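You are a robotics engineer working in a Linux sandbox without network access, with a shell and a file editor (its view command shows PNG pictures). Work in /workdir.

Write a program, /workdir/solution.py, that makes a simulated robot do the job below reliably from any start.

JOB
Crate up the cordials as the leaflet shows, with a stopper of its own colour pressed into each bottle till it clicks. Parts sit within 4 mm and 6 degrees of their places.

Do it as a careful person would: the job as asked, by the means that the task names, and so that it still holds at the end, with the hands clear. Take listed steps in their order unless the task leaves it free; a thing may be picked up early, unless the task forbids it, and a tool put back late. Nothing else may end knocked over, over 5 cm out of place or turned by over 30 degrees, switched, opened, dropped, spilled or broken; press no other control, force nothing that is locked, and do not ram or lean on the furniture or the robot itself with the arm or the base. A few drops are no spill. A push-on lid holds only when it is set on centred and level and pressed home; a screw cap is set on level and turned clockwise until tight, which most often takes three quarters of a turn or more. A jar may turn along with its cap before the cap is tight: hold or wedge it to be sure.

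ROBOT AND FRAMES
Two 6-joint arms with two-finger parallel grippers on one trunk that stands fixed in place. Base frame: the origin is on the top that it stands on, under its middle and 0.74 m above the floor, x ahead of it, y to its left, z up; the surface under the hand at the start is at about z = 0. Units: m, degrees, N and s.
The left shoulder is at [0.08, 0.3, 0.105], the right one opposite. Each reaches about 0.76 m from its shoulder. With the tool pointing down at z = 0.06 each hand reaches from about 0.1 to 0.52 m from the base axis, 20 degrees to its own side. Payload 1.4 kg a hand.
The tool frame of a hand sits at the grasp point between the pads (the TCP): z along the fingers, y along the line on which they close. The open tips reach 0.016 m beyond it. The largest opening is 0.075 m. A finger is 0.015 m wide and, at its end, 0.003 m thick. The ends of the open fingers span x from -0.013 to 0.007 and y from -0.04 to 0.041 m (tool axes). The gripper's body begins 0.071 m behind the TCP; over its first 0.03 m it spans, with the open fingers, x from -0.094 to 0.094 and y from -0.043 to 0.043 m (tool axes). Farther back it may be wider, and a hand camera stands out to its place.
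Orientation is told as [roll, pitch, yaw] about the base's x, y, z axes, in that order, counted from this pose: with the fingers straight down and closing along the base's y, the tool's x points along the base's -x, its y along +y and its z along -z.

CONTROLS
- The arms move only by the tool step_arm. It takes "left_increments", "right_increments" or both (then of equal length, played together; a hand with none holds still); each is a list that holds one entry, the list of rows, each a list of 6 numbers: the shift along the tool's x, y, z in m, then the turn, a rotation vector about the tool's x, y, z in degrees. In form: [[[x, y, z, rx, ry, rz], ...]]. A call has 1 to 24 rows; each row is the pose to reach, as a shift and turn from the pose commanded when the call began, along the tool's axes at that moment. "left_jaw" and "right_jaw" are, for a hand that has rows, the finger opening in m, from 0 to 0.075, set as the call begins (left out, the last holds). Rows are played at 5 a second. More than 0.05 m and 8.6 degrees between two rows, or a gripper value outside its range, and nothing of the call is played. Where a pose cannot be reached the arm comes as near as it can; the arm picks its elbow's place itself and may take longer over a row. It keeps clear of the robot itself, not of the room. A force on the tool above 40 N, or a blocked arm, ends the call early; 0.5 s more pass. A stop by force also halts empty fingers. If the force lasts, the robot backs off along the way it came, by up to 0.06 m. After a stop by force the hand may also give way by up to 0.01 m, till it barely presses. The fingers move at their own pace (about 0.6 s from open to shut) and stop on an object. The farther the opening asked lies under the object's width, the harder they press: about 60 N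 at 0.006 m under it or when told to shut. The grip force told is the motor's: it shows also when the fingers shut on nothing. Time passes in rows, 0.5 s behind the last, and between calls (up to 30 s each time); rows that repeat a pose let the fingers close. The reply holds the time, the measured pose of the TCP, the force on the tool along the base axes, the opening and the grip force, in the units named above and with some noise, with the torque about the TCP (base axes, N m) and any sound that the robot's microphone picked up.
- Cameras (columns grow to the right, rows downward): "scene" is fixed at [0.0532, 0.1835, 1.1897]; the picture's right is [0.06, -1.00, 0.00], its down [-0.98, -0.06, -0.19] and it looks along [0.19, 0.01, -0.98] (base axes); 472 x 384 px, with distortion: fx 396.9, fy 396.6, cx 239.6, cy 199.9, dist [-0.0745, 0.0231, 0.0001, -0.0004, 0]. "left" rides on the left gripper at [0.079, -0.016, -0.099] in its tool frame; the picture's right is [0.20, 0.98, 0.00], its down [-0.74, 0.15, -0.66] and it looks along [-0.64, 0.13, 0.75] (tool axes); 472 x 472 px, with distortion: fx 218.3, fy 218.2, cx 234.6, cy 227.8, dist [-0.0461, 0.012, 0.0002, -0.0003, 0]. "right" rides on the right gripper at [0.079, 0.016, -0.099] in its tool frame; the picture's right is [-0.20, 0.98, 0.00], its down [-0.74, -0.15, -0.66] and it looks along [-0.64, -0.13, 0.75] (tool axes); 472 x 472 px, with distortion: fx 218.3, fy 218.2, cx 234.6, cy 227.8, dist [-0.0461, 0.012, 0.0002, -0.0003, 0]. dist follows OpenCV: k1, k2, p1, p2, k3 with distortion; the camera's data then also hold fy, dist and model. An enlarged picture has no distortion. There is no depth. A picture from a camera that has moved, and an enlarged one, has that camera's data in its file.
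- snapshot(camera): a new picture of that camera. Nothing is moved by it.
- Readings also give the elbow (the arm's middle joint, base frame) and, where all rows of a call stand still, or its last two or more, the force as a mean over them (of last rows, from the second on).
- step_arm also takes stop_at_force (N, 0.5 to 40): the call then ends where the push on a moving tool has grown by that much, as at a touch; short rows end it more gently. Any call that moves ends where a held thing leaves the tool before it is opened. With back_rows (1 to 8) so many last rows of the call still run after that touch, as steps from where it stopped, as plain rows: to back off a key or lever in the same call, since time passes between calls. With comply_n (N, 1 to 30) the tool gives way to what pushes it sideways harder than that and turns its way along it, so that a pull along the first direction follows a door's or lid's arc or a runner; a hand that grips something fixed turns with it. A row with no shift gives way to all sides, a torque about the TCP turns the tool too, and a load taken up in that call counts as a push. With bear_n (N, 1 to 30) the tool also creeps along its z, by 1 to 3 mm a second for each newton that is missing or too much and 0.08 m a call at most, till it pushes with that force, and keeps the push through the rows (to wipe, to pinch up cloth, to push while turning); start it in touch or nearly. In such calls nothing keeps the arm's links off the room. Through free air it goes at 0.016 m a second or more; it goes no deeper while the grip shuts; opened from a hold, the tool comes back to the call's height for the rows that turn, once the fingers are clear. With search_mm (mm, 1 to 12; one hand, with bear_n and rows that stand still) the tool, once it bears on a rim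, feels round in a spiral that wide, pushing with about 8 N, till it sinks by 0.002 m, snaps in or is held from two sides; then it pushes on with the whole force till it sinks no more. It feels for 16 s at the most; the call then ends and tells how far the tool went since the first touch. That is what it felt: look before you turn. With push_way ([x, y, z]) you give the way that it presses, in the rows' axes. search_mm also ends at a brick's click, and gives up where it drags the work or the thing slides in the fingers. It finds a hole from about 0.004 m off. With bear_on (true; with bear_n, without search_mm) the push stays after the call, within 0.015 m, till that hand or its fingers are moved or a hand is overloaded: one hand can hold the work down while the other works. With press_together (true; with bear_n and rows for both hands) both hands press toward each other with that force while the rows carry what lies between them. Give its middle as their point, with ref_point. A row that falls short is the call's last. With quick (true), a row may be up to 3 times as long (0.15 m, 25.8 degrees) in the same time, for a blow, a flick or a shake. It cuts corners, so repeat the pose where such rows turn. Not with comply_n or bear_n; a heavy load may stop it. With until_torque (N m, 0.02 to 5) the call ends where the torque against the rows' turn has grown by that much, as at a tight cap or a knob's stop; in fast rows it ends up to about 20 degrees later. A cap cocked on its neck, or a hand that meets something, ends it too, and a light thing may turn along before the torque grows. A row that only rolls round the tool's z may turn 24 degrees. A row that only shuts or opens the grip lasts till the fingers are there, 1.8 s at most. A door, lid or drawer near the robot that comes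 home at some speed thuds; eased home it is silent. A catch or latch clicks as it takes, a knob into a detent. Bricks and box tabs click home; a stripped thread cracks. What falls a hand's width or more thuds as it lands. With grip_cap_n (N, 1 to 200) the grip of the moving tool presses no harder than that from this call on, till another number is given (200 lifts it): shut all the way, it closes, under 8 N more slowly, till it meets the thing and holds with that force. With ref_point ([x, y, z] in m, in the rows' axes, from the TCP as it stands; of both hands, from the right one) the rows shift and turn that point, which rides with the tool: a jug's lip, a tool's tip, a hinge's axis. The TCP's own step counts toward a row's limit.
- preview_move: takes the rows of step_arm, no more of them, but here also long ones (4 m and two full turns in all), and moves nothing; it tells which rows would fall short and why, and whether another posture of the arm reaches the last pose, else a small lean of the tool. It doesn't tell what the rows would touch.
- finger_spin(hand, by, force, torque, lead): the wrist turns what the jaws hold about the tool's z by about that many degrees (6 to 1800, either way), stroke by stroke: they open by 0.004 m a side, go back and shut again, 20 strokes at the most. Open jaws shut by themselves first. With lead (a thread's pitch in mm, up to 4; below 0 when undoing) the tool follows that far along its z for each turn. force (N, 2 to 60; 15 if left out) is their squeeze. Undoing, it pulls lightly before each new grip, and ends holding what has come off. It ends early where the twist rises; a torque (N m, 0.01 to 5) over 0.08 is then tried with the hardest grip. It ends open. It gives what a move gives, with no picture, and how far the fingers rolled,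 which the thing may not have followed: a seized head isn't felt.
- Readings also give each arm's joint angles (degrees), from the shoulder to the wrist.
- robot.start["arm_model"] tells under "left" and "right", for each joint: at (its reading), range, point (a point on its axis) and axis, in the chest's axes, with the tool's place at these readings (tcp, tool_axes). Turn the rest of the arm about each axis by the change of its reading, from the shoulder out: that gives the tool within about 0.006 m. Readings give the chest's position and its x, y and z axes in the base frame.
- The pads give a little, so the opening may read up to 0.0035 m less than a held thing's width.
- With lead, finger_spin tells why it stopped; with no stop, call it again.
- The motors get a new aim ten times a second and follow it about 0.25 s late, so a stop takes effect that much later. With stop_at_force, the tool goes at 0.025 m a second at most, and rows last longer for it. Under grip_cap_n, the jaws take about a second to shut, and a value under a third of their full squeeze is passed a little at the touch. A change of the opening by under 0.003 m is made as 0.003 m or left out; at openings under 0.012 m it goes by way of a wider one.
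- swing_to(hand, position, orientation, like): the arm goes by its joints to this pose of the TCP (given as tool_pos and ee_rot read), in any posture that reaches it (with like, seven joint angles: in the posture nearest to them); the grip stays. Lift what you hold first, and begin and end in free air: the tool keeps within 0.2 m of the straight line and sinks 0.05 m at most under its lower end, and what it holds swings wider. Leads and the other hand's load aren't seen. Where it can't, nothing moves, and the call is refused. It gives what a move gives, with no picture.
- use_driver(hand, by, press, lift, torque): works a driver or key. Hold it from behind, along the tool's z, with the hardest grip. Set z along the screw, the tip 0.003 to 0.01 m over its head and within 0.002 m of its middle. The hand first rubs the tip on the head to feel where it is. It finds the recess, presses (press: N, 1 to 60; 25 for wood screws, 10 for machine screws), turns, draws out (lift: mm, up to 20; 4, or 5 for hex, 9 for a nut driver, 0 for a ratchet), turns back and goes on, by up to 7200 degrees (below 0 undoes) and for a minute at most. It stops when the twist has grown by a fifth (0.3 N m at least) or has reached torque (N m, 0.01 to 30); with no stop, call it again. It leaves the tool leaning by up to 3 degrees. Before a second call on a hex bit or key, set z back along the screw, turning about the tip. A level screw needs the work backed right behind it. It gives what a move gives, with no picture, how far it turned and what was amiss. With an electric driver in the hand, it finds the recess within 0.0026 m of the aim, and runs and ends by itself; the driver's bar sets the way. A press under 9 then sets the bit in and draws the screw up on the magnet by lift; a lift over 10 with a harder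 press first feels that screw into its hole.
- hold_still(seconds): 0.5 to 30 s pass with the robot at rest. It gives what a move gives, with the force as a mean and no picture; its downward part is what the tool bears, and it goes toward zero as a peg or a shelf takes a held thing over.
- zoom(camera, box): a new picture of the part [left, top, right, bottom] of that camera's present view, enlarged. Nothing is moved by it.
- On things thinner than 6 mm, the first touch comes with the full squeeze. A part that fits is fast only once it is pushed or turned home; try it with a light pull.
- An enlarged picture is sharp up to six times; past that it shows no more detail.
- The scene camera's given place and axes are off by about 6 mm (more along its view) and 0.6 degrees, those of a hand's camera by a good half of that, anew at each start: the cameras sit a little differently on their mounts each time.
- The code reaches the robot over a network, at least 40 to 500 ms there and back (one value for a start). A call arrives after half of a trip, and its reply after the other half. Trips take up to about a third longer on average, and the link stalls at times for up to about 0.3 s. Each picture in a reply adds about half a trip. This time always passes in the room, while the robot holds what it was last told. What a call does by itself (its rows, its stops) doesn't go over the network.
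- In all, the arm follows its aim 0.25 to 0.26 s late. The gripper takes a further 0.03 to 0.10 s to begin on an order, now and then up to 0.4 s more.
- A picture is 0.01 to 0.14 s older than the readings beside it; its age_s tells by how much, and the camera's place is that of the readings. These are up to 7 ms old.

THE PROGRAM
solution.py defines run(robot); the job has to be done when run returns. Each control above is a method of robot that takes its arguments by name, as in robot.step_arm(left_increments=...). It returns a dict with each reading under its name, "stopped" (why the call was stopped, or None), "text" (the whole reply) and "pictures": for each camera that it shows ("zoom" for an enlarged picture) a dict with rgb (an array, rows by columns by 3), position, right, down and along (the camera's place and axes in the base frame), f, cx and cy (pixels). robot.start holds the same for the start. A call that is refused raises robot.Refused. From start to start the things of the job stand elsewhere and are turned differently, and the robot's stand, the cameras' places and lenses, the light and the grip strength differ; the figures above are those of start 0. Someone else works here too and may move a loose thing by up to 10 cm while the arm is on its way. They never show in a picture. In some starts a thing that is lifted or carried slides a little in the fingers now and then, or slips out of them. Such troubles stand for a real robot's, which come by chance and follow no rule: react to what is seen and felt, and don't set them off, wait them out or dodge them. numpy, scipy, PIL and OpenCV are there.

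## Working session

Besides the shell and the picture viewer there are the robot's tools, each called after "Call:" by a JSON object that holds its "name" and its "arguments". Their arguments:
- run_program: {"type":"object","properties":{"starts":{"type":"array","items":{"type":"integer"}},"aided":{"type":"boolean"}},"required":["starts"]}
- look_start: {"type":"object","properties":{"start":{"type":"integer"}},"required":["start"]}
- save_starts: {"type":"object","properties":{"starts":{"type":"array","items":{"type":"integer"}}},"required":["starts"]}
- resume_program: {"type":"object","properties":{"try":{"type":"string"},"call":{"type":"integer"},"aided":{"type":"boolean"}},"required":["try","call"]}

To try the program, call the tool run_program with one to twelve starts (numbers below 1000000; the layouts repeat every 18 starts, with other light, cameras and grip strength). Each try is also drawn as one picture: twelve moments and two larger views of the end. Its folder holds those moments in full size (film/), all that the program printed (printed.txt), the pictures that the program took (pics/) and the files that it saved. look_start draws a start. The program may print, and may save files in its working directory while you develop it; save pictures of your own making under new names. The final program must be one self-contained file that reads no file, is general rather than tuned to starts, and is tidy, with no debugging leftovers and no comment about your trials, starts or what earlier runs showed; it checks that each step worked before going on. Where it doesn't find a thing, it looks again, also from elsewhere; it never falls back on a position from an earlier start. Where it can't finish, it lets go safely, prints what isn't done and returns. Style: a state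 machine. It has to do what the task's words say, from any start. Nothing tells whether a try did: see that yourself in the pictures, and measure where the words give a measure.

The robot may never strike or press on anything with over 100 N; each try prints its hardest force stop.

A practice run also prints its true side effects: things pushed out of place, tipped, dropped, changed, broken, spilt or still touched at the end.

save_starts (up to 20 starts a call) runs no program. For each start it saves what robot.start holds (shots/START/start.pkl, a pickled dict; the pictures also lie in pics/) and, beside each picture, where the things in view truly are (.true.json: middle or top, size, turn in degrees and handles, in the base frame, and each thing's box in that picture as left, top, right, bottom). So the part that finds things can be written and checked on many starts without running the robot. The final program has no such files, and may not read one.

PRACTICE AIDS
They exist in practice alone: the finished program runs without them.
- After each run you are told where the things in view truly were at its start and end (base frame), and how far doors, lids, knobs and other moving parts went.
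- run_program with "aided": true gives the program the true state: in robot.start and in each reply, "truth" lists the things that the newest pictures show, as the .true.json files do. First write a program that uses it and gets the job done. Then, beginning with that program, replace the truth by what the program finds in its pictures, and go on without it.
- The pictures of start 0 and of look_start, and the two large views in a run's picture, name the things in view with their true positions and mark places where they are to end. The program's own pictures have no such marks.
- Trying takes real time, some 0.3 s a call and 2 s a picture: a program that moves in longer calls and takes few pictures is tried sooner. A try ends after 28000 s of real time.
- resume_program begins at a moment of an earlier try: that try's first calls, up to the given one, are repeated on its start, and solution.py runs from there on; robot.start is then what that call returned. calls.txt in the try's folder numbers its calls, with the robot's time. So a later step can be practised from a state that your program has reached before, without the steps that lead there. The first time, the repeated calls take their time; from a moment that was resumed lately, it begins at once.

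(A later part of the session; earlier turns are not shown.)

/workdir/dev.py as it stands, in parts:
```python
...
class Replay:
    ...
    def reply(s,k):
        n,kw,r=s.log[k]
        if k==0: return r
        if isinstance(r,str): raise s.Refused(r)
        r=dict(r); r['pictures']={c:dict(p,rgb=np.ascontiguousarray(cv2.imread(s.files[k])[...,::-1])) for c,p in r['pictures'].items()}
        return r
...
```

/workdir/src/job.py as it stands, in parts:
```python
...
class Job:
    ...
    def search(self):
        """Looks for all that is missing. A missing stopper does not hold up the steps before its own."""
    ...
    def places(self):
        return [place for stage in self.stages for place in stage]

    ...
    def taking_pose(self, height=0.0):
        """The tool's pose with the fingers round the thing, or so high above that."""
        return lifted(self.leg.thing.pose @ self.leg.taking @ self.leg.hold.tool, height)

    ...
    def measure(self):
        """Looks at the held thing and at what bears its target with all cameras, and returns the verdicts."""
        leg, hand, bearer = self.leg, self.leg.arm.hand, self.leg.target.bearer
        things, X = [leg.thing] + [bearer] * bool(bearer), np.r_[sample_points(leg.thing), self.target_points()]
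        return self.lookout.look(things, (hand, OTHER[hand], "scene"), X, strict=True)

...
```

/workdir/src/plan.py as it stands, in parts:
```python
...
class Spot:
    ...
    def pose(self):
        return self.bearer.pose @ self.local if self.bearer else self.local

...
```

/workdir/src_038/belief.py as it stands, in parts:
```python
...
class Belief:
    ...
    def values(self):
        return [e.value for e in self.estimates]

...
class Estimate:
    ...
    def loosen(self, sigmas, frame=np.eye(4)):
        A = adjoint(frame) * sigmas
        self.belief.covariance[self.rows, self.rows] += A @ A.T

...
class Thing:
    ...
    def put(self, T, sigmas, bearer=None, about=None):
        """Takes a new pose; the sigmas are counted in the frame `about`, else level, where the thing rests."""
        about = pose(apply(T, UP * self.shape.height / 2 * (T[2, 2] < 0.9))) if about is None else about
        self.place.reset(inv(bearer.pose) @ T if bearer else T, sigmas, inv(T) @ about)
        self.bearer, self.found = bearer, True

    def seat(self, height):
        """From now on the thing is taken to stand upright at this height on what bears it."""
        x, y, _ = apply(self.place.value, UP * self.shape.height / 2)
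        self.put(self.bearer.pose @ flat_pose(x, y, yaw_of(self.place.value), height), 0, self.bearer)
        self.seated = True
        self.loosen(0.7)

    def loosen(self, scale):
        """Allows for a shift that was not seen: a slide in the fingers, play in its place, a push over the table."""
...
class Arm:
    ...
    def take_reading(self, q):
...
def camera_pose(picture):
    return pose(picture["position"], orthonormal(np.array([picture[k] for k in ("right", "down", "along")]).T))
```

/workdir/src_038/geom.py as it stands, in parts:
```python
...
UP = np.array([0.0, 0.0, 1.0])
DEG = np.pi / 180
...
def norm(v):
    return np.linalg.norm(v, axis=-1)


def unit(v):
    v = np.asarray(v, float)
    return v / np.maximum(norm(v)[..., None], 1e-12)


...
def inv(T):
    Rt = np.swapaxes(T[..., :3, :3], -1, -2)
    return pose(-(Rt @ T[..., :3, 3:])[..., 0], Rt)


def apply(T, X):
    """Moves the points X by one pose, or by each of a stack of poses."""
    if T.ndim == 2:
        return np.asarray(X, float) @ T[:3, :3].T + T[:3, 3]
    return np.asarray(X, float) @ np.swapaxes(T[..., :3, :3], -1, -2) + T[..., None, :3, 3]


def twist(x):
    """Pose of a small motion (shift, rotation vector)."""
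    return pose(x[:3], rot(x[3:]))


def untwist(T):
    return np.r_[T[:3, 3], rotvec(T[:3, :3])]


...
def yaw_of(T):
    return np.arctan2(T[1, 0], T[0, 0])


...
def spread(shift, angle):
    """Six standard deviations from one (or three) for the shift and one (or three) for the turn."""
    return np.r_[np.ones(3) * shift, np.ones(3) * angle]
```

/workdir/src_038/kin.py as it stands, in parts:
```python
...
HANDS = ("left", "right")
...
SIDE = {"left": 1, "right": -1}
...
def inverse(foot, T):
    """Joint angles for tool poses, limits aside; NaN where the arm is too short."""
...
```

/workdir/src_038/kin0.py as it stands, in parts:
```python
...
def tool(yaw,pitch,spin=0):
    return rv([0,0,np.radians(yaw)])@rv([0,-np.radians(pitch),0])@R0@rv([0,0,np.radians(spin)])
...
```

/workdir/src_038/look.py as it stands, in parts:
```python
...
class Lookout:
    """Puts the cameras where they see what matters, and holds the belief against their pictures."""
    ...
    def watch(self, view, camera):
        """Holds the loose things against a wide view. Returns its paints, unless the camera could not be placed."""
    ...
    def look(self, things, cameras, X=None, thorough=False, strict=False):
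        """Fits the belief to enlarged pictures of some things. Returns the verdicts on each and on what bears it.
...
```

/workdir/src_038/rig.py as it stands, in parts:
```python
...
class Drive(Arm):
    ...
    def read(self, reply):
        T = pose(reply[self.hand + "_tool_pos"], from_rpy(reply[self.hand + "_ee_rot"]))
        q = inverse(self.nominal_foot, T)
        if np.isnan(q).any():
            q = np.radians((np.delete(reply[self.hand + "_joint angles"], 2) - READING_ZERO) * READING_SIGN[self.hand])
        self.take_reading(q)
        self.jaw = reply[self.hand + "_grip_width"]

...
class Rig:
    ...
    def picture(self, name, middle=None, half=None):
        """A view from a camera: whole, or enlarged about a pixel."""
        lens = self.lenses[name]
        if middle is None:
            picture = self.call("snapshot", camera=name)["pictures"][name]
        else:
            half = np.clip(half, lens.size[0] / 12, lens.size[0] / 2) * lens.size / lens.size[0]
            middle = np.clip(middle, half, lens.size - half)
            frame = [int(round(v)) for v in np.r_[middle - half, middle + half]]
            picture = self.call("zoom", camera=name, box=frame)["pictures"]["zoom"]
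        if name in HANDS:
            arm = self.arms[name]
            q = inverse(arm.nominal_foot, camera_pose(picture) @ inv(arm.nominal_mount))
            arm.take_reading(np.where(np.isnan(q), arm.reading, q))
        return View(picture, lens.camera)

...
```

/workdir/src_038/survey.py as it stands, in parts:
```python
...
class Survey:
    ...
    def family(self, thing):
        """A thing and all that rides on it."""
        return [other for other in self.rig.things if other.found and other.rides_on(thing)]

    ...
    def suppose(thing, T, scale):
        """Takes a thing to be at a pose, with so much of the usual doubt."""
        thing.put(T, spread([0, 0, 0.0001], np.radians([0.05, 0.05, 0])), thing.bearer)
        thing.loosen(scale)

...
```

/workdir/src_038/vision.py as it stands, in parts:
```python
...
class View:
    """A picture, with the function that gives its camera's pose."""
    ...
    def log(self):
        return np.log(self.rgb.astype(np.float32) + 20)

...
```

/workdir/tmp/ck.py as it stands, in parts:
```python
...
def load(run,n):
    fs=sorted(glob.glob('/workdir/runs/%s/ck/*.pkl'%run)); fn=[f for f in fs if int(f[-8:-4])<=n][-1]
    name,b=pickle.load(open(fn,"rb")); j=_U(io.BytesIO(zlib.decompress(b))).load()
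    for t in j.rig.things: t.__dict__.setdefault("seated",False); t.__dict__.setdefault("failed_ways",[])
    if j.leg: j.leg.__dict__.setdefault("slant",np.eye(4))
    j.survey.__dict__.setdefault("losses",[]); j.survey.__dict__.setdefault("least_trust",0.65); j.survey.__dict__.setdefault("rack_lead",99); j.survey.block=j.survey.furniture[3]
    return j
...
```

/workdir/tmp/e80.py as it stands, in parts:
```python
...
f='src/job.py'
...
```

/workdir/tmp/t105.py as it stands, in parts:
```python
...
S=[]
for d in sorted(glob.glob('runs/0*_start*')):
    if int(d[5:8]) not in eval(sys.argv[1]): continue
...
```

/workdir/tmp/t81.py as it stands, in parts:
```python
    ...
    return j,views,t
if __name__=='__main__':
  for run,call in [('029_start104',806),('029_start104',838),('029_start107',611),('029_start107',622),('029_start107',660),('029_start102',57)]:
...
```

```bash
cd /workdir; cat tmp/fits.py; ./py tmp/fits.py 039_start239 469 470 471 s=0.8 c=3; grep -n "crate n" runs/039_start239/log.txt | sed -e 's/.*fit \([a-z]*\).*crate/\1/' | cut -c1-50 | head -60 | paste - - - 
```

```text
# usage: fits.py run n1 n2 ... [s=scale] [c=cols]: overlays of the fits made at these call numbers (all pictures since the previous fit)
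import sys; sys.path.insert(0,'/workdir')
from dev import *
a=sys.argv[1:]; opt={x[0]:float(x[2:]) for x in a if '=' in x}; a=[x for x in a if '=' not in x]
R=Replay(a[0]); marks=pickle.load(open(R.dir+'/marks.pkl','rb')); ims=[]
off=opt.get('o',0)
for n in map(int,a[1:]):
    k=int(n-off); cam=R.log[k][1].get('camera'); im=cv2.imread(R.files[k])[...,::-1].copy(); sc=opt.get('s',1.0)*400/im.shape[1]
    im=cv2.resize(im,None,fx=sc,fy=sc,interpolation=cv2.INTER_AREA)
    ms=[m for m in marks if m[0]>=n and m[1]==cam]; ms=[m for m in ms if m[0]==ms[0][0]] if ms else []
    for uv,tr in (ms[-1][2].values() if ms else []):
        for u,t in zip((uv+.5)*sc-.5,tr): cv2.circle(im,tuple(np.round(u*16).astype(int)),14,(0,255,0) if t>.4 else (0,80,255),-1,cv2.LINE_AA,4)
    cv2.putText(im,'%d %s'%(n,cam),(3,14),0,.5,(255,255,0)); ims.append(im)
mont(ims,'tmp/a.png',int(opt.get('c',3)))
left n169 s0.82 err[ 1.2  2.1 -0.2] tilt 0.0/0	scene n150 s0.84 err[ 1.2  1.9 -0.2] tilt 0.0/0	left n159 s0.64 err[ 1.2  1.9 -0.2] tilt 0.0/0
left n129 s0.75 err[1.2 2.4 0.1] tilt 0.3/0 miss [	scene n143 s0.93 err[0.8 1.7 0. ] tilt 0.3/0 miss 	left n161 s0.81 err[0.8 1.8 0. ] tilt 0.0/0
right n163 s0.84 err[0.9 1.7 0. ] tilt 0.1/0	scene n147 s0.87 err[ 0.7  1.7 -0. ] tilt 0.1/0	left n144 s0.81 err[ 0.5  1.8 -0. ] tilt 0.1/0 mis
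right n140 s0.82 err[ 0.9  1.6 -0.1] tilt 0.1/0 mi	scene n103 s0.89 err[ 0.7  1.7 -0.1] tilt 0.1/0 mi	left n155 s0.79 err[ 0.8  2.  -0.1] tilt 0.1/0 mis
right n132 s0.84 err[ 0.8  1.8 -0.1] tilt 0.1/0 mi	scene n105 s0.88 err[ 0.6  1.8 -0.1] tilt 0.1/0 mi	left n154 s0.83 err[ 0.8  1.8 -0.1] tilt 0.1/0
scene n146 s0.86 err[ 0.6  1.9 -0.1] tilt 0.1/0	left n152 s0.57 err[ 0.4  1.9 -0.1] tilt 0.1/0	left n120 s0.65 err[0.5 1.2 0.1] tilt 0.2/0 miss [
scene n150 s0.85 err[0.6 1.3 0.1] tilt 0.1/0 miss 	left n155 s0.71 err[ 0.5  1.4 -0. ] tilt 0.0/0	right n195 s0.65 err[0.3 1.4 0. ] tilt 0.1/0
scene n171 s0.89 err[0.5 1.2 0. ] tilt 0.1/0	left n115 s0.73 err[0.2 2.2 0.1] tilt 0.0/0 miss [	right n153 s0.50 err[0.4 1.8 0.1] tilt 0.0/0 miss 
scene n112 s0.73 err[0.4 1.2 0.1] tilt 0.0/0 miss 	left n141 s0.74 err[0.4 1.8 0.1] tilt 0.0/0 miss [	right n154 s0.52 err[0.5 1.5 0.1] tilt 0.0/0 miss 
scene n128 s0.79 err[0.4 1.2 0.1] tilt 0.0/0 miss 	left n154 s0.64 err[-0.1  1.5  0.1] tilt 0.1/0 mis	right n214 s0.57 err[-0.2  1.2  0.1] tilt 0.1/0 mi
scene n183 s0.88 err[-0.1  0.7  0.1] tilt 0.0/0 mi	left n161 s0.57 err[-0.3  1.2  0.1] tilt 0.0/0 mis	right n208 s0.54 err[-0.2  1.   0.1] tilt 0.0/0 mi
scene n174 s0.82 err[-0.1  0.9  0.1] tilt 0.0/0 mi	left n21 s0.82 err[0.4 0.7 0.1] tilt 0.0/0 miss [ 	right n60 s0.69 err[-0.   0.1  0.1] tilt 0.0/0 mis
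scene n36 s0.89 err[-0.1  0.1  0.1] tilt 0.0/0 mis	left n26 s0.78 err[ 0.2 -0.1  0.1] tilt 0.0/0 miss	right n58 s0.69 err[-0.2 -0.3  0.1] tilt 0.0/0 mis
scene n39 s0.89 err[-0.1 -0.1  0.1] tilt 0.0/0 mis	right n13 s0.65 err[-0.5  0.4  0.1] tilt 0.0/0 mis	left n106 s0.71 err[-0.1  0.7  0.1] tilt 0.0/0 mis
scene n149 s0.84 err[0.2 0.4 0.1] tilt 0.0/0 miss 	right n30 s0.70 err[-0.   0.4  0.1] tilt 0.0/0 mis	left n106 s0.73 err[0.1 0.5 0.1] tilt 0.0/0 miss [
scene n154 s0.79 err[0.3 0.4 0.1] tilt 0.0/0 miss 	left n22 s0.68 err[0.8 1.3 0.1] tilt 0.0/0 miss [ 	right n117 s0.59 err[0.9 1.1 0. ] tilt 0.0/0 miss 
scene n65 s0.73 err[0.6 0.9 0. ] tilt 0.0/0 miss [	left n21 s0.64 err[0.5 1.2 0. ] tilt 0.0/0 miss [-	right n120 s0.57 err[0.6 1.  0. ] tilt 0.0/0 miss 
scene n69 s0.79 err[0.5 0.8 0. ] tilt 0.0/0 miss [	right n56 s0.52 err[ 0.1  1.4 -0. ] tilt 0.0/0 mis	scene n76 s0.48 err[ 0.2  1.3 -0. ] tilt 0.0/0 mis
right n59 s0.54 err[ 0.4  0.9 -0. ] tilt 0.0/0 mis	scene n79 s0.78 err[ 0.3  1.2 -0. ] tilt 0.0/0 mis	left n28 s0.67 err[-1.1  1.6 -0.1] tilt 0.0/0 miss
right n108 s0.51 err[-1.   1.9 -0. ] tilt 0.0/0 mi	scene n91 s0.29 err[-1.   1.4 -0. ] tilt 0.0/0 mis	left n32 s0.71 err[-1.5  1.5 -0. ] tilt 0.0/0 miss
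```

View /workdir/tmp/a.png

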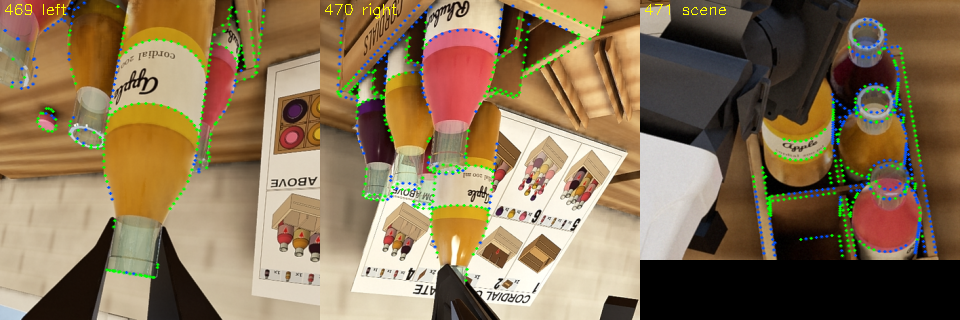

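```bash
cd /workdir; grep -n "fit scene bottle.*crate" runs/039_start239/log.txt | cut -c1-140 | tail -8; ./py tmp/fits.py 039_start239 466 s=2.2 c=2; grep -E "^ *4[0-4][0-9] " runs/039_start239/log.txt | grep -v glide | cut -c1-170
```

```text
426: 376  673s   fit scene bottle n35 s0.76 err[0.8 0.3 0.2] tilt 0.3/0 | crate n65 s0.73 err[0.6 0.9 0. ] tilt 0.0/0 miss [ -2.1  -1.4 105.
430: 380  677s   fit scene bottle n38 s0.76 err[0.6 0.7 0.6] tilt 0.2/0 | crate n69 s0.79 err[0.5 0.8 0. ] tilt 0.0/0 miss [-0.9 -0.  91.1]
480: 423  746s   fit scene bottle n48 s0.58 err[0.9 1.1 0.5] tilt 0.8/1 | crate n76 s0.48 err[ 0.2  1.3 -0. ] tilt 0.0/0 miss [  0.4   0.2 1
484: 427  750s   fit scene bottle n46 s0.68 err[0.7 1.3 0.5] tilt 0.3/0 | crate n79 s0.78 err[ 0.3  1.2 -0. ] tilt 0.0/0 miss [-1.5  0.8 94.
529: 466  828s   fit scene bottle n40 s0.51 err[0.7 1.5 0.4] tilt 0.2/1 | crate n91 s0.29 err[-1.   1.4 -0. ] tilt 0.0/0 miss [ -2.   -1.4 1
534: 471  833s   fit scene bottle n40 s0.51 err[0.9 0.9 0. ] tilt 0.1/1 | crate n94 s0.40 err[-1.1  1.3 -0. ] tilt 0.0/0 miss [-0.8  0.2 93.
584: 515  912s   fit scene bottle n72 s0.49 err[ 1.1  0.5 -0.5] tilt 0.4/1 | crate n189 s0.52 err[-0.6  0.8 -0.1] tilt 0.0/0 miss [ -1.9   3
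590: 521  919s   fit scene bottle n71 s0.51 err[ 0.7  0.3 -0.2] tilt 0.3/1 | crate n196 s0.50 err[-0.8  0.9 -0. ] tilt 0.0/0 miss [ 0.3 -1.9
 400  718s    go left [-15.  43. -54. -50. -22. -13.] miss [ 0.  -3.4  3.5]
 401  718s   fit scene 0.56 0.45 0.56 0.41 0.47 0.48 0.44 0.47 0.50 0.68 0.42 0.60 0.64 0.31 0.27 0.48 0.49
 402  718s   fit left 0.35
 403  721s    go left [-15.  40. -34. -62. -22. -13.] miss [-1.8 -1.  -3.9]
 403  721s REACH
 405  721s   fit left bottle n97 s0.69 err[ 0.9  0.9 -0.4] tilt 0.0/0
 405  721s   fit scene bottle n61 s0.68 err[ 0.6  1.3 -0.4] tilt 0.0/0
 408  727s   fit left bottle n101 s0.73 err[ 0.2  0.7 -0.4] tilt 0.0/0
 412  733s GRASP
 413  735s LIFT
 416  738s   fit left bottle n98 s0.72 err[ 1.3  1.2 -1.2] tilt 0.7/1 miss [163.6 -69.9  21.4]
 416  738s   fit scene bottle n58 s0.70 err[ 1.9  0.8 -0.8] tilt 0.7/1 miss [164.3 -70.4  21.8]
 417  738s   fit scene 0.51 0.45 0.50 0.48 0.49 0.38 0.47 0.48 0.52 0.66 0.42 0.60 0.66 0.26 0.48 0.45
 417  738s CARRY
 419  746s    go left [-12.  -2.   5. -60. -19. -10.] miss [0.4 0.1 3.2]
 419  746s ALIGN
 420  746s   fit scene 0.57 0.44 0.39 0.45 0.46 0.39 0.47 0.47 0.48 0.67 0.41 0.63 0.66 0.51 0.47
 423  746s   fit left bottle n79 s0.71 err[1.2 1.3 0.6] tilt 0.5/1 miss [  2.    0.  108.1]
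 423  746s   fit right bottle n55 s0.67 err[1.  1.5 0.6] tilt 0.7/1 | crate n56 s0.52 err[ 0.1  1.4 -0. ] tilt 0.0/0 miss [  0.8   0.4 108.1]
 423  746s   fit scene bottle n48 s0.58 err[0.9 1.1 0.5] tilt 0.8/1 | crate n76 s0.48 err[ 0.2  1.3 -0. ] tilt 0.0/0 miss [  0.4   0.2 108. ]
 427  750s   fit left bottle n81 s0.70 err[1.  0.9 0.7] tilt 0.1/0 miss [-2.4  1.6 94.2]
 427  750s   fit right bottle n39 s0.75 err[0.8 1.1 0.5] tilt 0.3/0 | crate n59 s0.54 err[ 0.4  0.9 -0. ] tilt 0.0/0 miss [-1.6  1.  94.1]
 427  750s   fit scene bottle n46 s0.68 err[0.7 1.3 0.5] tilt 0.3/0 | crate n79 s0.78 err[ 0.3  1.2 -0. ] tilt 0.0/0 miss [-1.5  0.8 94.1]
 429  754s LOWER
 437  772s STAND
 440  777s RELEASE
 443  784s VERIFY
 444  784s   fit left bottle n86 s0.68 err[-0.3  1.4 -0.1] tilt 0.0/0
 444  784s CHOOSE
 444  784s APPROACH apple bottle [ 435.1 -119.5   82.4] left lean 44 [  0.   0. 153.] price 1.1 to [416.3 158.7   7.9]
 445  790s    go right [ 86. -22.   6. -26. -49. -24.] miss [ 0.6 -0.5 -1.2]
 447  798s    go left [-48.  41. -55. -33.  -2.  -1.] miss [1.1 0.8 0. ]
 448  798s   fit scene 0.61 0.46 0.33 0.59 0.38 0.47 0.33 0.42 0.56 0.60 0.36 0.29
 449  798s   fit left 0.57 0.45 0.71
```

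View /workdir/tmp/a.png

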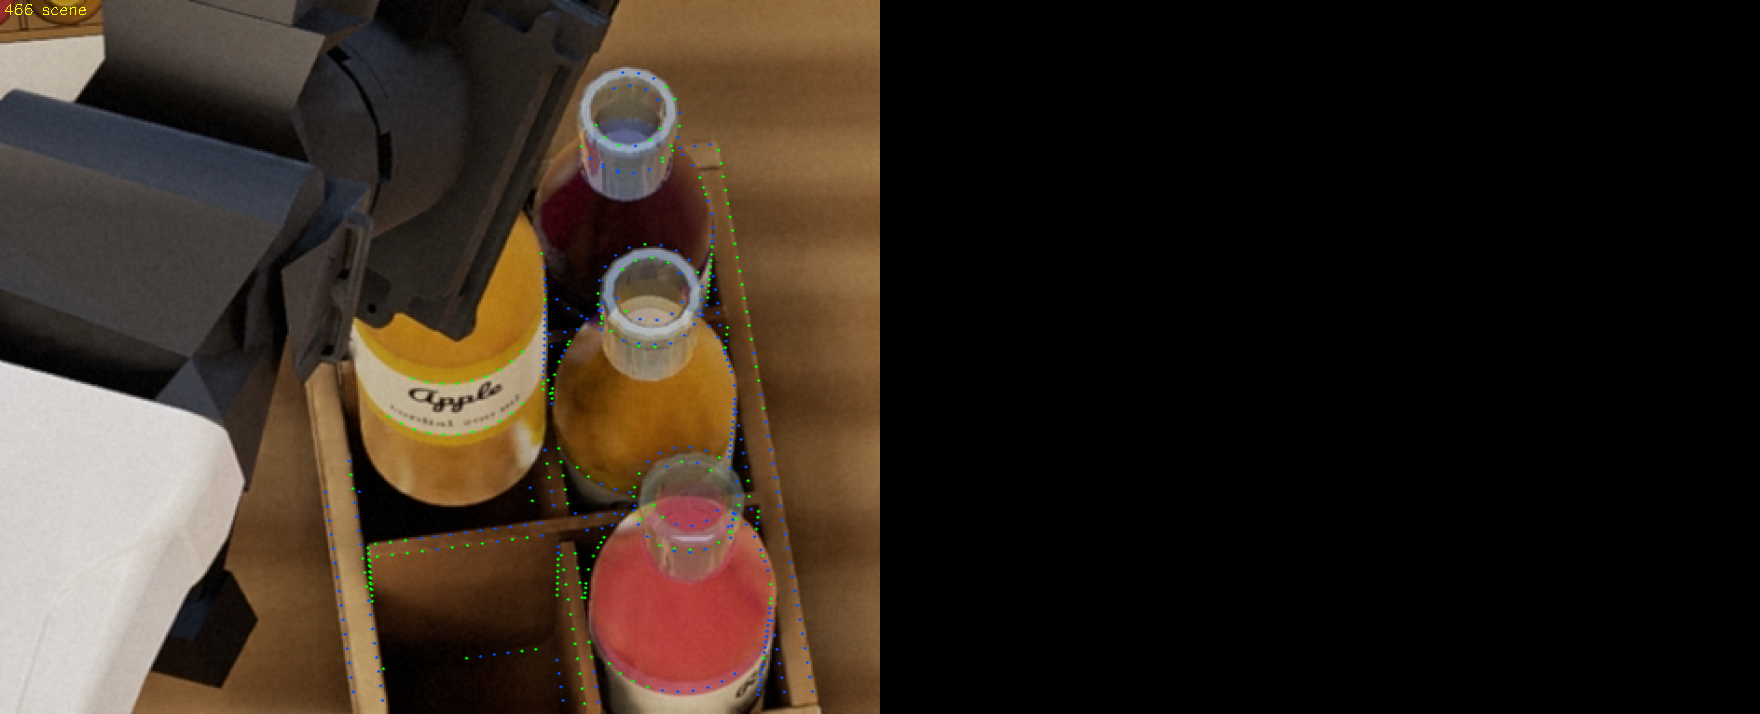

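```bash
cd /workdir; cat dev.py; cat tmp/recorder.py; grep -n "def family" -A6 src/survey.py; grep -n "def suppose" -A24 src/survey.py
```

```text
import sys;sys.path.insert(0,'/workdir/src')
import numpy as np, cv2, pickle, json, glob
from scipy.spatial.transform import Rotation as Rot
from mont import mont
np.set_printoptions(precision=4,suppress=True,linewidth=170)
def camR(p):
    R=np.array([p['right'],p['down'],p['along']]).T
    u,_,vt=np.linalg.svd(R); return u@vt
def proj(p,X,R=None,t=None):
    R=camR(p) if R is None else R; t=np.array(p['position']) if t is None else t
    Y=(np.atleast_2d(X)-t)@R
    z=np.maximum(Y[:,2],1e-3);x=Y[:,0]/z;y=Y[:,1]/z
    if p.get('dist') is not None:
        k1,k2,p1,p2,_=p['dist']; r2=np.minimum(x*x+y*y,3); d=1+k1*r2+k2*r2*r2
        x,y=x*d+2*p1*x*y+p2*(r2+2*x*x),y*d+p1*(r2+2*y*y)+2*p2*x*y
    return np.c_[p['f']*x+p['cx'],p.get('fy',p['f'])*y+p['cy']]
def Rz(d):
    return Rot.from_euler('z',d,degrees=True).as_matrix()
def box_edges(c,size,yaw):
    s=np.array(size)/2; V=np.array([[i,j,k] for i in(-1,1) for j in(-1,1) for k in(-1,1)])*s
    V=V@Rz(yaw).T+c
    return [(V[a],V[b]) for a in range(8) for b in range(a) if bin(a^b).count('1')==1]
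def draw(img,p,segs,col=(0,255,0),R=None,t=None,sc=1):
    for a,b in segs:
        X=a+np.linspace(0,1,12)[:,None]*(b-a)
        uv=(proj(p,X,R,t)+0.5)*sc-0.5
        if np.abs(uv).max()<5000: cv2.polylines(img,[np.round(uv*16).astype(np.int32)],False,col,1,cv2.LINE_AA,4)
def circle(c,r,n=16):
    a=np.linspace(0,2*np.pi,n+1); P=np.c_[r*np.cos(a),r*np.sin(a),0*a]+c
    return list(zip(P[:-1],P[1:]))
def truth(i):
    T={}
    for c in ['scene','left','right']:
        for x in json.load(open(f'/workdir/shots/{i}/pics/000_{c}.true.json'))['things']:
            T[(x['name'],tuple(x['centre']))]=x
    return list(T.values())
def truth_segs(T):
    S=[]
    for x in T:
        c=np.array(x['centre'])
        if 'stopper' in x['name']: S+=circle([c[0],c[1],0.029],0.015)
        elif 'bottle' in x['name']: S+=circle([c[0],c[1],0.165],0.013)+circle([c[0],c[1],0.0],0.026)
        elif 'leaf' not in x['name']: S+=box_edges(c,x['size'],x['yaw'])
    return S
def pics(run):
    log=pickle.load(open(glob.glob(f'/workdir/runs/{run}')[0]+'/log.pkl','rb')); out=[]; last=log[0][2]
    for n,kw,r in log:
        if 'left_tool_pos' in r: last=r
        if n=='start': continue
        for k,p in r['pictures'].items():
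            p=dict(p); p['cam']=kw.get('camera',k); p['r']=last; p['zoom']=k=='zoom'; out.append(p)
    return log,out
def overlay(view,outlines,sc=2,r=1.0):
    from geom import inv
    im=cv2.resize(view.rgb,None,fx=sc,fy=sc,interpolation=cv2.INTER_CUBIC)
    C,J=view.camera()
    for o in outlines:
        o.linearise(C,J); o.match(1)
        for u,t in zip((o.uv+.5)*sc-.5,o.trust):
            cv2.circle(im,tuple(np.round(u*16).astype(int)),int(16*r),(0,255,0) if t>.4 else (0,80,255),-1,cv2.LINE_AA,4)
    return im
FLAV=dict(purple='plum',yellow='apple',pink='rhubarb',plum='plum',apple='apple',rhubarb='rhubarb')
def ortho(view,O,U,V,ur,vr,res=1e-4,grid=.005):
    us=np.arange(ur[0],ur[1],res);vs=np.arange(vr[1],vr[0],-res)
    X=np.array(O)+us[None,:,None]*np.array(U)+vs[:,None,None]*np.array(V)
    uv=view.pixels(X.reshape(-1,3)).reshape(len(vs),len(us),2).astype(np.float32)
    im=cv2.remap(view.rgb,uv,None,cv2.INTER_CUBIC); im=np.clip(im*1.25,0,255).astype(np.uint8); ov=im.copy()
    for u in np.arange(np.ceil(ur[0]/grid),ur[1]/grid)*grid:
        x=int(round((u-ur[0])/res));cv2.line(ov,(x,0),(x,len(vs)),(0,255,255),1);cv2.putText(im,'%d'%round(u*1e3),(x+1,10),0,.35,(0,255,255))
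    for v in np.arange(np.ceil(vr[0]/grid),vr[1]/grid)*grid:
        y=int(round((vr[1]-v)/res));cv2.line(ov,(0,y),(len(us),y),(0,255,255),1);cv2.putText(im,'%d'%round(v*1e3),(0,y-1),0,.35,(0,255,255))
    return cv2.addWeighted(im,.7,ov,.3,0)
def row(ims,out):
    h=max(i.shape[0] for i in ims);im=np.concatenate([np.pad(i,((0,h-i.shape[0]),(0,0),(0,0))) for i in ims],1)
    if out: cv2.imwrite(out,im[...,::-1])
    return im
def col(ims,out):
    w=max(i.shape[1] for i in ims);im=np.concatenate([np.pad(i,((0,0),(0,w-i.shape[1]),(0,0))) for i in ims],0)
    if out: cv2.imwrite(out,im[...,::-1])
    return im
def draw_balls(view,balls,sc=1,im=None):
    from geom import inv,apply
    im=cv2.resize(view.rgb,None,fx=sc,fy=sc,interpolation=cv2.INTER_CUBIC) if im is None else im
    Y=apply(inv(view.camera()[0]),balls[:,:3]);uv=(view.project(Y)+.5)*sc-.5
    for u,y,r in zip(uv,Y,balls[:,3]):
        if y[2]>.03 and abs(u).max()<3000: cv2.circle(im,tuple(np.round(u*16).astype(int)),int(16*sc*view.focal[0]*r/y[2]),(0,255,0),1,cv2.LINE_AA,4)
    return im
class Replay:
    class Refused(Exception): pass
    def __init__(s,run,strict=True):
        s.dir=sorted(glob.glob(f'/workdir/runs/{run}'))[-1]; s.log=pickle.load(open(s.dir+'/rec.pkl','rb')); s.start=s.log[0][2]; s.k=0; s.strict=strict
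        import os
        fs=sorted((f for f in glob.glob(s.dir+'/pics/*.png') if not os.path.basename(f).startswith('000_')),key=lambda f:int(os.path.basename(f).split('_')[0]))
        ks=[k for k,l in enumerate(s.log) if k and not isinstance(l[2],str) and l[2]['pictures']]; s.files=dict(zip(ks,fs[max(len(fs)-len(ks),0):]))
    def reply(s,k):
        n,kw,r=s.log[k]
        if k==0: return r
        if isinstance(r,str): raise s.Refused(r)
        r=dict(r); r['pictures']={c:dict(p,rgb=np.ascontiguousarray(cv2.imread(s.files[k])[...,::-1])) for c,p in r['pictures'].items()}
        return r
    def __getattr__(s,name):
        def f(**kw):
            s.k+=1
            if s.k>=len(s.log): raise SystemExit('end of log')
            if s.log[s.k][0]!=name or kw.get('camera')!=s.log[s.k][1].get('camera'): raise SystemExit(f'diverged at {s.k}: {name} vs {s.log[s.k][0]}')
            return s.reply(s.k)
        return f


# ---- dev recorder
import pickle as _pickle, time as _time, traceback as _tb
class _Rec:
    def __init__(s, robot):
        s._r = robot; s.start = robot.start; s.Refused = robot.Refused; s.log = [('start', {}, robot.start)]
    def __getattr__(s, name):
        def f(**kw):
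            try: r = getattr(s._r, name)(**kw)
            except s.Refused as e:
                s.log.append((name, kw, str(e))); raise
            c = dict(r); c['pictures'] = {k: {a: b for a, b in p.items() if a != 'rgb'} for k, p in r.get('pictures', {}).items()}
            s.log.append((name, kw, c)); return r
        return f
_run = run
def run(robot):
    r = _Rec(robot); t = _time.process_time()
    try: _run(r)
    except Exception as e: print('CRASH', repr(e), [(f.name, f.lineno) for f in _tb.extract_tb(e.__traceback__) if f.name not in ('g', 'f', 'run')])
    finally:
        _pickle.dump(r.log, open('rec.pkl', 'wb')); print('calls', len(r.log), 'cpu %.0f' % (_time.process_time() - t))
247:    def family(self, thing):
248-        """A thing and all that rides on it."""
249-        return [other for other in self.rig.things if other.found and other.rides_on(thing)]
250-
251-    def whole_scene(self):
252-        """The scene camera's view of the table, put together from enlarged parts."""
253-        lens = self.rig.lenses["scene"]
260:    def suppose(thing, T, scale):
261-        """Takes a thing to be at a pose, with so much of the usual doubt."""
262-        thing.put(T, spread([0, 0, 0.0001], np.radians([0.05, 0.05, 0])), thing.bearer)
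263-        thing.loosen(scale)
264-
265-    @staticmethod
266-    def tie_to_camera(thing, view):
267-        """A thing that is known from one view alone is off along with its camera, the more so the flatter the ray."""
268-        (C, jacobian), about = view.camera(), pose(thing.middle)
269-        ray, follow = thing.middle - C[:3, 3], np.diag([1, 1, 1, 0, 0, 1.0])
270-        follow[:3, :3] -= np.outer(ray, UP) / ray[2]
271-        thing.place.tie(adjoint(inv(thing.pose) @ about) @ follow @ adjoint(inv(about)) @ jacobian)
272-        along = inv(thing.pose) @ about @ turn(2, np.arctan2(ray[1], ray[0]))
273-        thing.place.loosen(spread([0.002 * norm(ray[:2]) / ray[2], 0, 0], 0), along)
274-
275-    def trial(self, thing, T, scale, views):
276-        """Fits a guess to some views and takes it back. Returns the trust in each sample, and the fitted pose."""
277-        saved, found = self.rig.belief.save(), thing.found
278-        self.suppose(thing, T, scale)
279-        if not found:
280-            self.tie_to_camera(thing, views[0])
281-        parts = [part for part in self.family(thing) if part is not self.rack or not found]
282-        trust = [outline.trust for view in views for outline in self.rig.fit(view, parts).values()]
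283-        T, thing.found = thing.pose, found
284-        self.rig.belief.restore(saved)
```

```bash
cd /workdir; cat > tmp/prep.py <<'E'
# perception replay of the bottle (and stopper) stages of recorded runs
import sys,re; sys.path.insert(0,'/workdir/tmp')
from ck import *
STATES='PREPARE SEARCH CHOOSE APPROACH REACH GRASP DRAW LIFT CARRY ALIGN LOWER STAND PRESS RELEASE VERIFY RECOVER TRACE INSPECT GIVE_UP REPORT'.split()
def events(run):
    ev=[]
    for l in open('/workdir/runs/%s/log.txt'%run):
        w=l.split()
        if not w or not w[0].isdigit(): continue
        n=int(w[0])
        if w[2] in STATES: ev.append((n,w[2],w[3:]))
        elif w[2] in('TROUBLE','LOST'): ev.append((n,w[2],w[3:]))
        elif w[2]=='fit' and (not ev or ev[-1][:2]!=(n,'fit')): ev.append((n,'fit',w[3:]))
        elif w[2]=='glide': ev.append((n,'push',(w[3],float(w[w.index('push')+1]))))
    return ev
def truth_of(r): return r['truth']['things'] if isinstance(r['truth'],dict) else r['truth']
def near(tr,word,p):
    xs=[x for x in tr if word in x['name']]
    return min(xs,key=lambda x:norm(x['centre']-p)) if xs else None
def play(run,kinds=('bottle',),on_release=None,on_verify=None,verbose=False):
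    R=Replay(run); ev=events(run); cks=sorted(int(f[-8:-4]) for f in glob.glob(R.dir+'/ck/*.pkl'))
    legs=[k for k,e in enumerate(ev) if e[1]=='APPROACH']; out=[]; j=None
    for a,b in zip(legs,legs[1:]+[len(ev)]):
        seg=ev[a:b]; n0=seg[0][0]; names=[e[1] for e in seg]
        if not any(k in seg[0][2][:2] for k in kinds) or 'VERIFY' not in names or {'TROUBLE','LOST','SEARCH'}&set(names[:names.index('VERIFY')]): j=None; continue
        end=next((e[0] for e in seg[1:] if e[1] in('CHOOSE','RECOVER')),None)
        if end is None: j=None; continue
        j2=load(run,end); l2=j2.leg
        if j is None: j=load(run,n0)
        if not isinstance(l2.target,Place): j=None; continue
        for cell,mouth in zip(j.stages[2]+j.stages[3],j.stages[4]): mouth.bearer=cell.thing
        leg=j.leg=l2; leg.thing=j.rig.things[j2.rig.things.index(l2.thing)]; leg.arm=j.rig.arms[l2.arm.hand]; leg.target=j.places()[j2.places().index(l2.target)]
        arm,thing,rig=leg.arm,leg.thing,j.rig; k=n0; views=[]; state=None; res=dict(run=run,n=n0,kind=thing.kind)
        def rel(tr,held):
            b=leg.target.bearer; x=near(tr,thing.kind,thing.middle); c=near(tr,b.kind,b.middle)
            if x is None or c is None: return None
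            e=(thing.middle-x['centre'])-(b.middle-c['centre'])
            if b is j.crate:
                dy=(yaw_of(b.pose)-c['yaw']*DEG+np.pi/2)%np.pi-np.pi/2; e=e-dy*np.cross(UP,thing.middle-b.middle)
            return (j.crate.pose[:3,:3].T@e)[:2]*1e3
        for n,name,w in seg:
            while k<n:
                k+=1; cn,kw,r=R.log[k]
                if isinstance(r,str): continue
                if 'left_tool_pos' in r:
                    for x in rig.arms.values(): x.read(r)
                if cn in('snapshot','zoom'):
                    r=R.reply(k); cam=kw['camera']; p=r['pictures']['zoom' if cn=='zoom' else cam]; tr=truth_of(r)
                    if cam in HANDS:
                        x=rig.arms[cam]; q=inverse(x.nominal_foot,camera_pose(p)@inv(x.nominal_mount)); x.take_reading(np.where(np.isnan(q),x.reading,q))
                    views.append((cn,cam,View(p,rig.lenses[cam].camera)))
            if name=='push': rig.arms['left' if w[0]=='l' else 'right'].push=w[1]
            elif name=='fit' and views:
                vs,views=views,[]; j.lookout.close_views=lambda *a:[v[2] for v in vs]
                if len(vs)==1 and vs[0][0]=='snapshot' and state in('APPROACH','LIFT','ALIGN'):
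                    j.lookout.check=lambda t:None; j.lookout.watch(vs[0][2],vs[0][1])
                elif state in('ALIGN','LOWER') and len(vs)>1: j.measure(); res['align']=rel(tr,1)
                elif state=='VERIFY':
                    if on_verify: on_verify(j)
                    else: j.lookout.look([thing],None,thorough=True)
                    res['verify']=rel(tr,0)
                elif state in('REACH','LIFT'): j.lookout.look([thing],None,thorough=state=='REACH' and len(vs)>1,strict=state=='LIFT')
            elif name in STATES:
                if state=='GRASP':
                    pads=pose(apply(inv(leg.hold.tool),leg.hold.point)); off=untwist(inv(before@pads)@j.taking_pose()@pads)*[1,0,1,0,1,0]
                    thing.put(arm.pose@pads@twist(off)@inv(pads)@inv(leg.hold.tool),spread([0.0015,0.0003,0.0015],np.radians([0.7,2,0.7])),arm,arm.pose@pads); arm.load=thing
                if state=='RELEASE':
                    arm.load,arm.push=None,0.; thing.bearer=leg.target.bearer; j.survey.suppose(thing,leg.target.pose@leg.setting,0.6)
                    if on_release: on_release(j)
                if state=='VERIFY':
                    if name=='CHOOSE': thing.seat(leg.target.local[2,3]); leg.target.thing=thing; out.append(res)
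                    else: j=None
                    break
                state=name; before=arm.pose
        if verbose: print(res)
    return out
def report(S,name=''):
    for key in('align','verify'):
        E=np.array([s[key] for s in S if s.get(key) is not None])
        print(name,key,len(E),'mean',E.mean(0).round(2),'rms',np.sqrt((E**2).mean(0)).round(3),'pct',np.percentile(norm(E),[50,90,97,100]).round(2),flush=True)
def runs(idx): return [d[5:] for d in sorted(glob.glob('runs/0*_start*')) if int(d[5:8]) in idx and 'PREPARE' in open(d+'/log.txt').read()]
if __name__=='__main__':
    report(play(sys.argv[1],verbose=True))
E
time ./py tmp/prep.py 039_start239
```

```text
{'run': '039_start239', 'n': 250, 'kind': 'bottle', 'align': array([ 0.544, -0.325]), 'verify': array([0.999, 0.155])}
{'run': '039_start239', 'n': 301, 'kind': 'bottle', 'align': array([0.162, 0.575]), 'verify': array([ 0.297, -0.436])}
{'run': '039_start239', 'n': 355, 'kind': 'bottle', 'align': array([-0.163,  0.255]), 'verify': array([-0.066,  0.219])}
{'run': '039_start239', 'n': 398, 'kind': 'bottle', 'align': array([ 0.412, -0.952]), 'verify': array([ 0.289, -0.087])}
{'run': '039_start239', 'n': 444, 'kind': 'bottle', 'align': array([ 1.881, -0.593]), 'verify': array([ 2.017, -0.353])}
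{'run': '039_start239', 'n': 488, 'kind': 'bottle', 'align': array([ 1.121, -0.532]), 'verify': array([ 1.246, -1.101])}
 align 6 mean [ 0.66 -0.26] rms [0.941 0.583] pct [0.84 1.61 1.86 1.97]
 verify 6 mean [ 0.8  -0.27] rms [1.064 0.518] pct [0.77 1.85 1.99 2.05]
real	0m21.597s
user	0m20.006s
sys	0m0.600s
```

```bash
cd /workdir; cat > tmp/prep2.py <<'E'
from prep import *
v=sys.argv[1]; on_release=on_verify=None; kinds=('bottle',)
def loosen_all(sc,sp):
    def f(j):
        for p in j.survey.family(j.crate):
            if p is not j.leg.thing: p.loosen(sc if p is j.crate else sp)
    return f
if 'a' in v: on_release=loosen_all(0.3,0.7)
if 'b' in v:
    L=Lookout.look
    def look(s,things,*a,**k):
        for p in {p for t in things for p in s.survey.family(t.root)}-set(things)-{t.root for t in things}: p.loosen(0.3)
        return L(s,things,*a,**k)
    Lookout.look=look
if 'c' in v: on_release=loosen_all(0.3,0)
if 'd' in v:
    W=Lookout.watch
    def watch(s,*a):
        r=W(s,*a)
        for p in s.survey.family(s.survey.crate): p.loosen(0.15)
        return r
    Lookout.watch=watch
S=[]
for r in runs((38,39)):
    try: S+=play(r,kinds,on_release,on_verify)
    except Exception as e: print(r,repr(e))
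pickle.dump(S,open('tmp/prep_%s.pkl'%v,'wb')); report(S,v)
E
(./py tmp/prep2.py 0 > tmp/p0.txt 2>&1 &) ; time ./py tmp/prep2.py a; sleep 15; cat tmp/p0.txt
```

```text
a align 138 mean [0.11 0.04] rms [0.572 0.547] pct [0.67 1.21 1.39 2.01]
a verify 138 mean [0.14 0.09] rms [0.628 0.66 ] pct [0.75 1.31 1.67 3.45]
real	7m46.958s
user	7m23.167s
sys	0m8.910s
```

```bash
cd /workdir; cat tmp/p0.txt; (./py tmp/prep2.py b > tmp/pb.txt 2>&1 &) ; time ./py tmp/prep2.py c; cat tmp/p0.txt tmp/pb.txt
```

```text
0 align 138 mean [0.15 0.02] rms [0.65  0.571] pct [0.65 1.25 1.89 2.09]
0 verify 138 mean [0.2  0.11] rms [0.672 0.626] pct [0.76 1.4  1.73 2.05]
c align 138 mean [0.14 0.02] rms [0.651 0.592] pct [0.64 1.3  2.   2.51]
c verify 138 mean [0.22 0.09] rms [0.683 0.615] pct [0.72 1.38 1.89 2.33]
0 align 138 mean [0.15 0.02] rms [0.65  0.571] pct [0.65 1.25 1.89 2.09]
0 verify 138 mean [0.2  0.11] rms [0.672 0.626] pct [0.76 1.4  1.73 2.05]
b align 138 mean [ 0.03 -0.03] rms [0.543 0.572] pct [0.66 1.23 1.4  1.74]
b verify 138 mean [0.12 0.04] rms [0.567 0.604] pct [0.69 1.21 1.54 1.71]
real	8m23.649s
user	8m7.884s
sys	0m8.969s
```

```bash
cd /workdir; cat > tmp/t106.py <<'E'
from prep import *
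np.set_printoptions(precision=2,suppress=True,linewidth=190)
rows=[]
for run in runs(eval(sys.argv[1])):
    L=[l for l in open('runs/%s/log.txt'%run)]; i=0
    idx=[k for k,l in enumerate(L) if l.split()[2:3]==['STAND']]
    for k in idx:
        m=next(q for q in range(k,len(L)) if L[q].split()[2] in('CHOOSE','RECOVER')); n=int(L[m].split()[0])
        j=load(run,n); l=j.leg
        if not isinstance(l.target,Place) or l.target.thing is None: continue
        e=(l.thing.pose-l.target.pose)[:2,3]*1e3
        rel=next(q for q in range(k,m) if L[q].split()[2]=='RELEASE')
        g=[np.array(re.search(r'miss \[(.*?)\]',x).group(1).split(),float) for x in L[k:rel+2] if 'glide' in x]
        foot=l.arm.foot.value[:2,3]; rad=unit(l.thing.pose[:2,3]-foot); tan=np.array([-rad[1],rad[0]])*SIDE[l.arm.hand]; B=np.array([rad,tan])
        lean=np.arctan2(l.hold.tool[0,2],-l.hold.tool[2,2])/DEG
        rows.append((run,n,l.arm.hand,lean,B@e,[B@x[:2] for x in g[-4:]],j.crate.pose[:2,:2].T@e,np.sign(l.target.local[:2,3].round(3))))
E=np.array([r[4] for r in rows]); G=np.array([r[5] for r in rows if len(r[5])==4]); ok=np.array([len(r[5])==4 for r in rows])
print('final (radial,tangential) mean',E.mean(0),'sd',E.std(0))
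for k in range(4): print(k,'miss mean',G[:,k].mean(0),'sd',G[:,k].std(0),'resid sd',(E[ok]-G[:,k]).std(0),'corr',[round(np.corrcoef(E[ok,a],G[:,k,a])[0,1],2) for a in (0,1)])
for r in sorted(rows,key=lambda r:-norm(r[4]))[:14]: print(r[0],r[1],r[2],round(r[3]),r[4],*r[5],'crate',r[6],r[7])
E
./py tmp/t106.py "(39,)"
```

```text
final (radial,tangential) mean [ 0.23 -0.21] sd [1.21 0.84]
0 miss mean [ 0.02 -0.03] sd [0.56 0.45] resid sd [1.25 0.97] corr [np.float64(0.17), np.float64(-0.06)]
1 miss mean [ 0.31 -0.06] sd [0.65 0.54] resid sd [1.3  0.83] corr [np.float64(0.13), np.float64(0.33)]
2 miss mean [ 0.08 -0.11] sd [0.81 0.75] resid sd [1.08 0.74] corr [np.float64(0.49), np.float64(0.57)]
3 miss mean [-0.08 -0.03] sd [0.3  0.25] resid sd [1.15 0.82] corr [np.float64(0.32), np.float64(0.2)]
039_start237 458 right 36 [ 2.54 -0.89] [-0.43  0.13] [ 1.06 -0.04] [ 1.71 -0.38] [-0.01  0.42] crate [ 2.5 -1. ] [0. 1.]
039_start236 542 right 36 [2.52 0.79] [-0.34  0.12] [-0.24 -0.18] [-0.36  0.48] [-0.42  0.06] crate [-0.47  2.6 ] [ 0. -1.]
039_start236 586 right 36 [ 2.55 -0.44] [ 0.01 -0.45] [ 0.2 -0.8] [ 0.21 -1.02] [0.22 0.23] crate [-1.26  2.26] [ 1. -1.]
039_start236 276 right 36 [ 2.42 -0.15] [ 0.09 -0.58] [ 0.23 -0.59] [ 0.06 -0.08] [-0.19 -0.55] crate [-1.37  2.  ] [-1.  1.]
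039_start230 438 right 44 [0.43 2.32] [ 1.5  -0.49] [1.38 0.67] [0.43 2.08] [ 0.38 -0.34] crate [-1.51 -1.81] [-1.  1.]
039_start235 478 left 52 [-1.23 -2.01] [-0.34  0.29] [ 0.91 -0.58] [ 0.57 -1.06] [-0.06 -0.36] crate [-2.32 -0.39] [1. 1.]
039_start236 377 right 36 [ 2.03 -0.94] [-0.1  -0.49] [-0.15 -0.62] [-0.15 -1.07] [-0.   -0.22] crate [-1.48  1.68] [1. 1.]
039_start233 340 right 52 [ 2.03 -0.94] [-0.07 -0.12] [ 0.17 -0.27] [-0.32 -0.39] [ 0.32 -0.03] crate [0.6  2.15] [0. 1.]
039_start239 544 right 52 [-2.2   0.32] [-0.09 -0.53] [0. 0.] [-1.64 -0.76] [-0.22  0.02] crate [-1.08 -1.94] [-1.  1.]
039_start230 384 left 36 [ 1.66 -1.44] [ 0.22 -0.34] [ 0.27 -0.42] [-0.28 -2.33] [0.03 0.14] crate [-2.08 -0.7 ] [ 1. -1.]
039_start236 325 right 44 [2.09 0.68] [-0.4  -0.86] [-0.7  -0.21] [-0.11  0.17] [ 0.39 -0.23] crate [-0.24  2.18] [0. 1.]
039_start230 277 right 36 [-2.06  0.66] [-0.07 -0.64] [ 1.91 -0.2 ] [-1.3   0.36] [ 0.02 -0.22] crate [-1.72  1.3 ] [-1. -1.]
039_start230 484 right 36 [-1.91  0.52] [-0.12  0.71] [-0.92 -0.04] [-1.72  1.26] [-0.2   0.22] crate [-1.72  0.97] [0. 1.]
039_start226 503 right 36 [1.87 0.46] [ 0.68 -0.33] [ 0.14 -0.01] [0.78 0.01] [-0.12  0.29] crate [-0.5   1.86] [ 1. -1.]
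```

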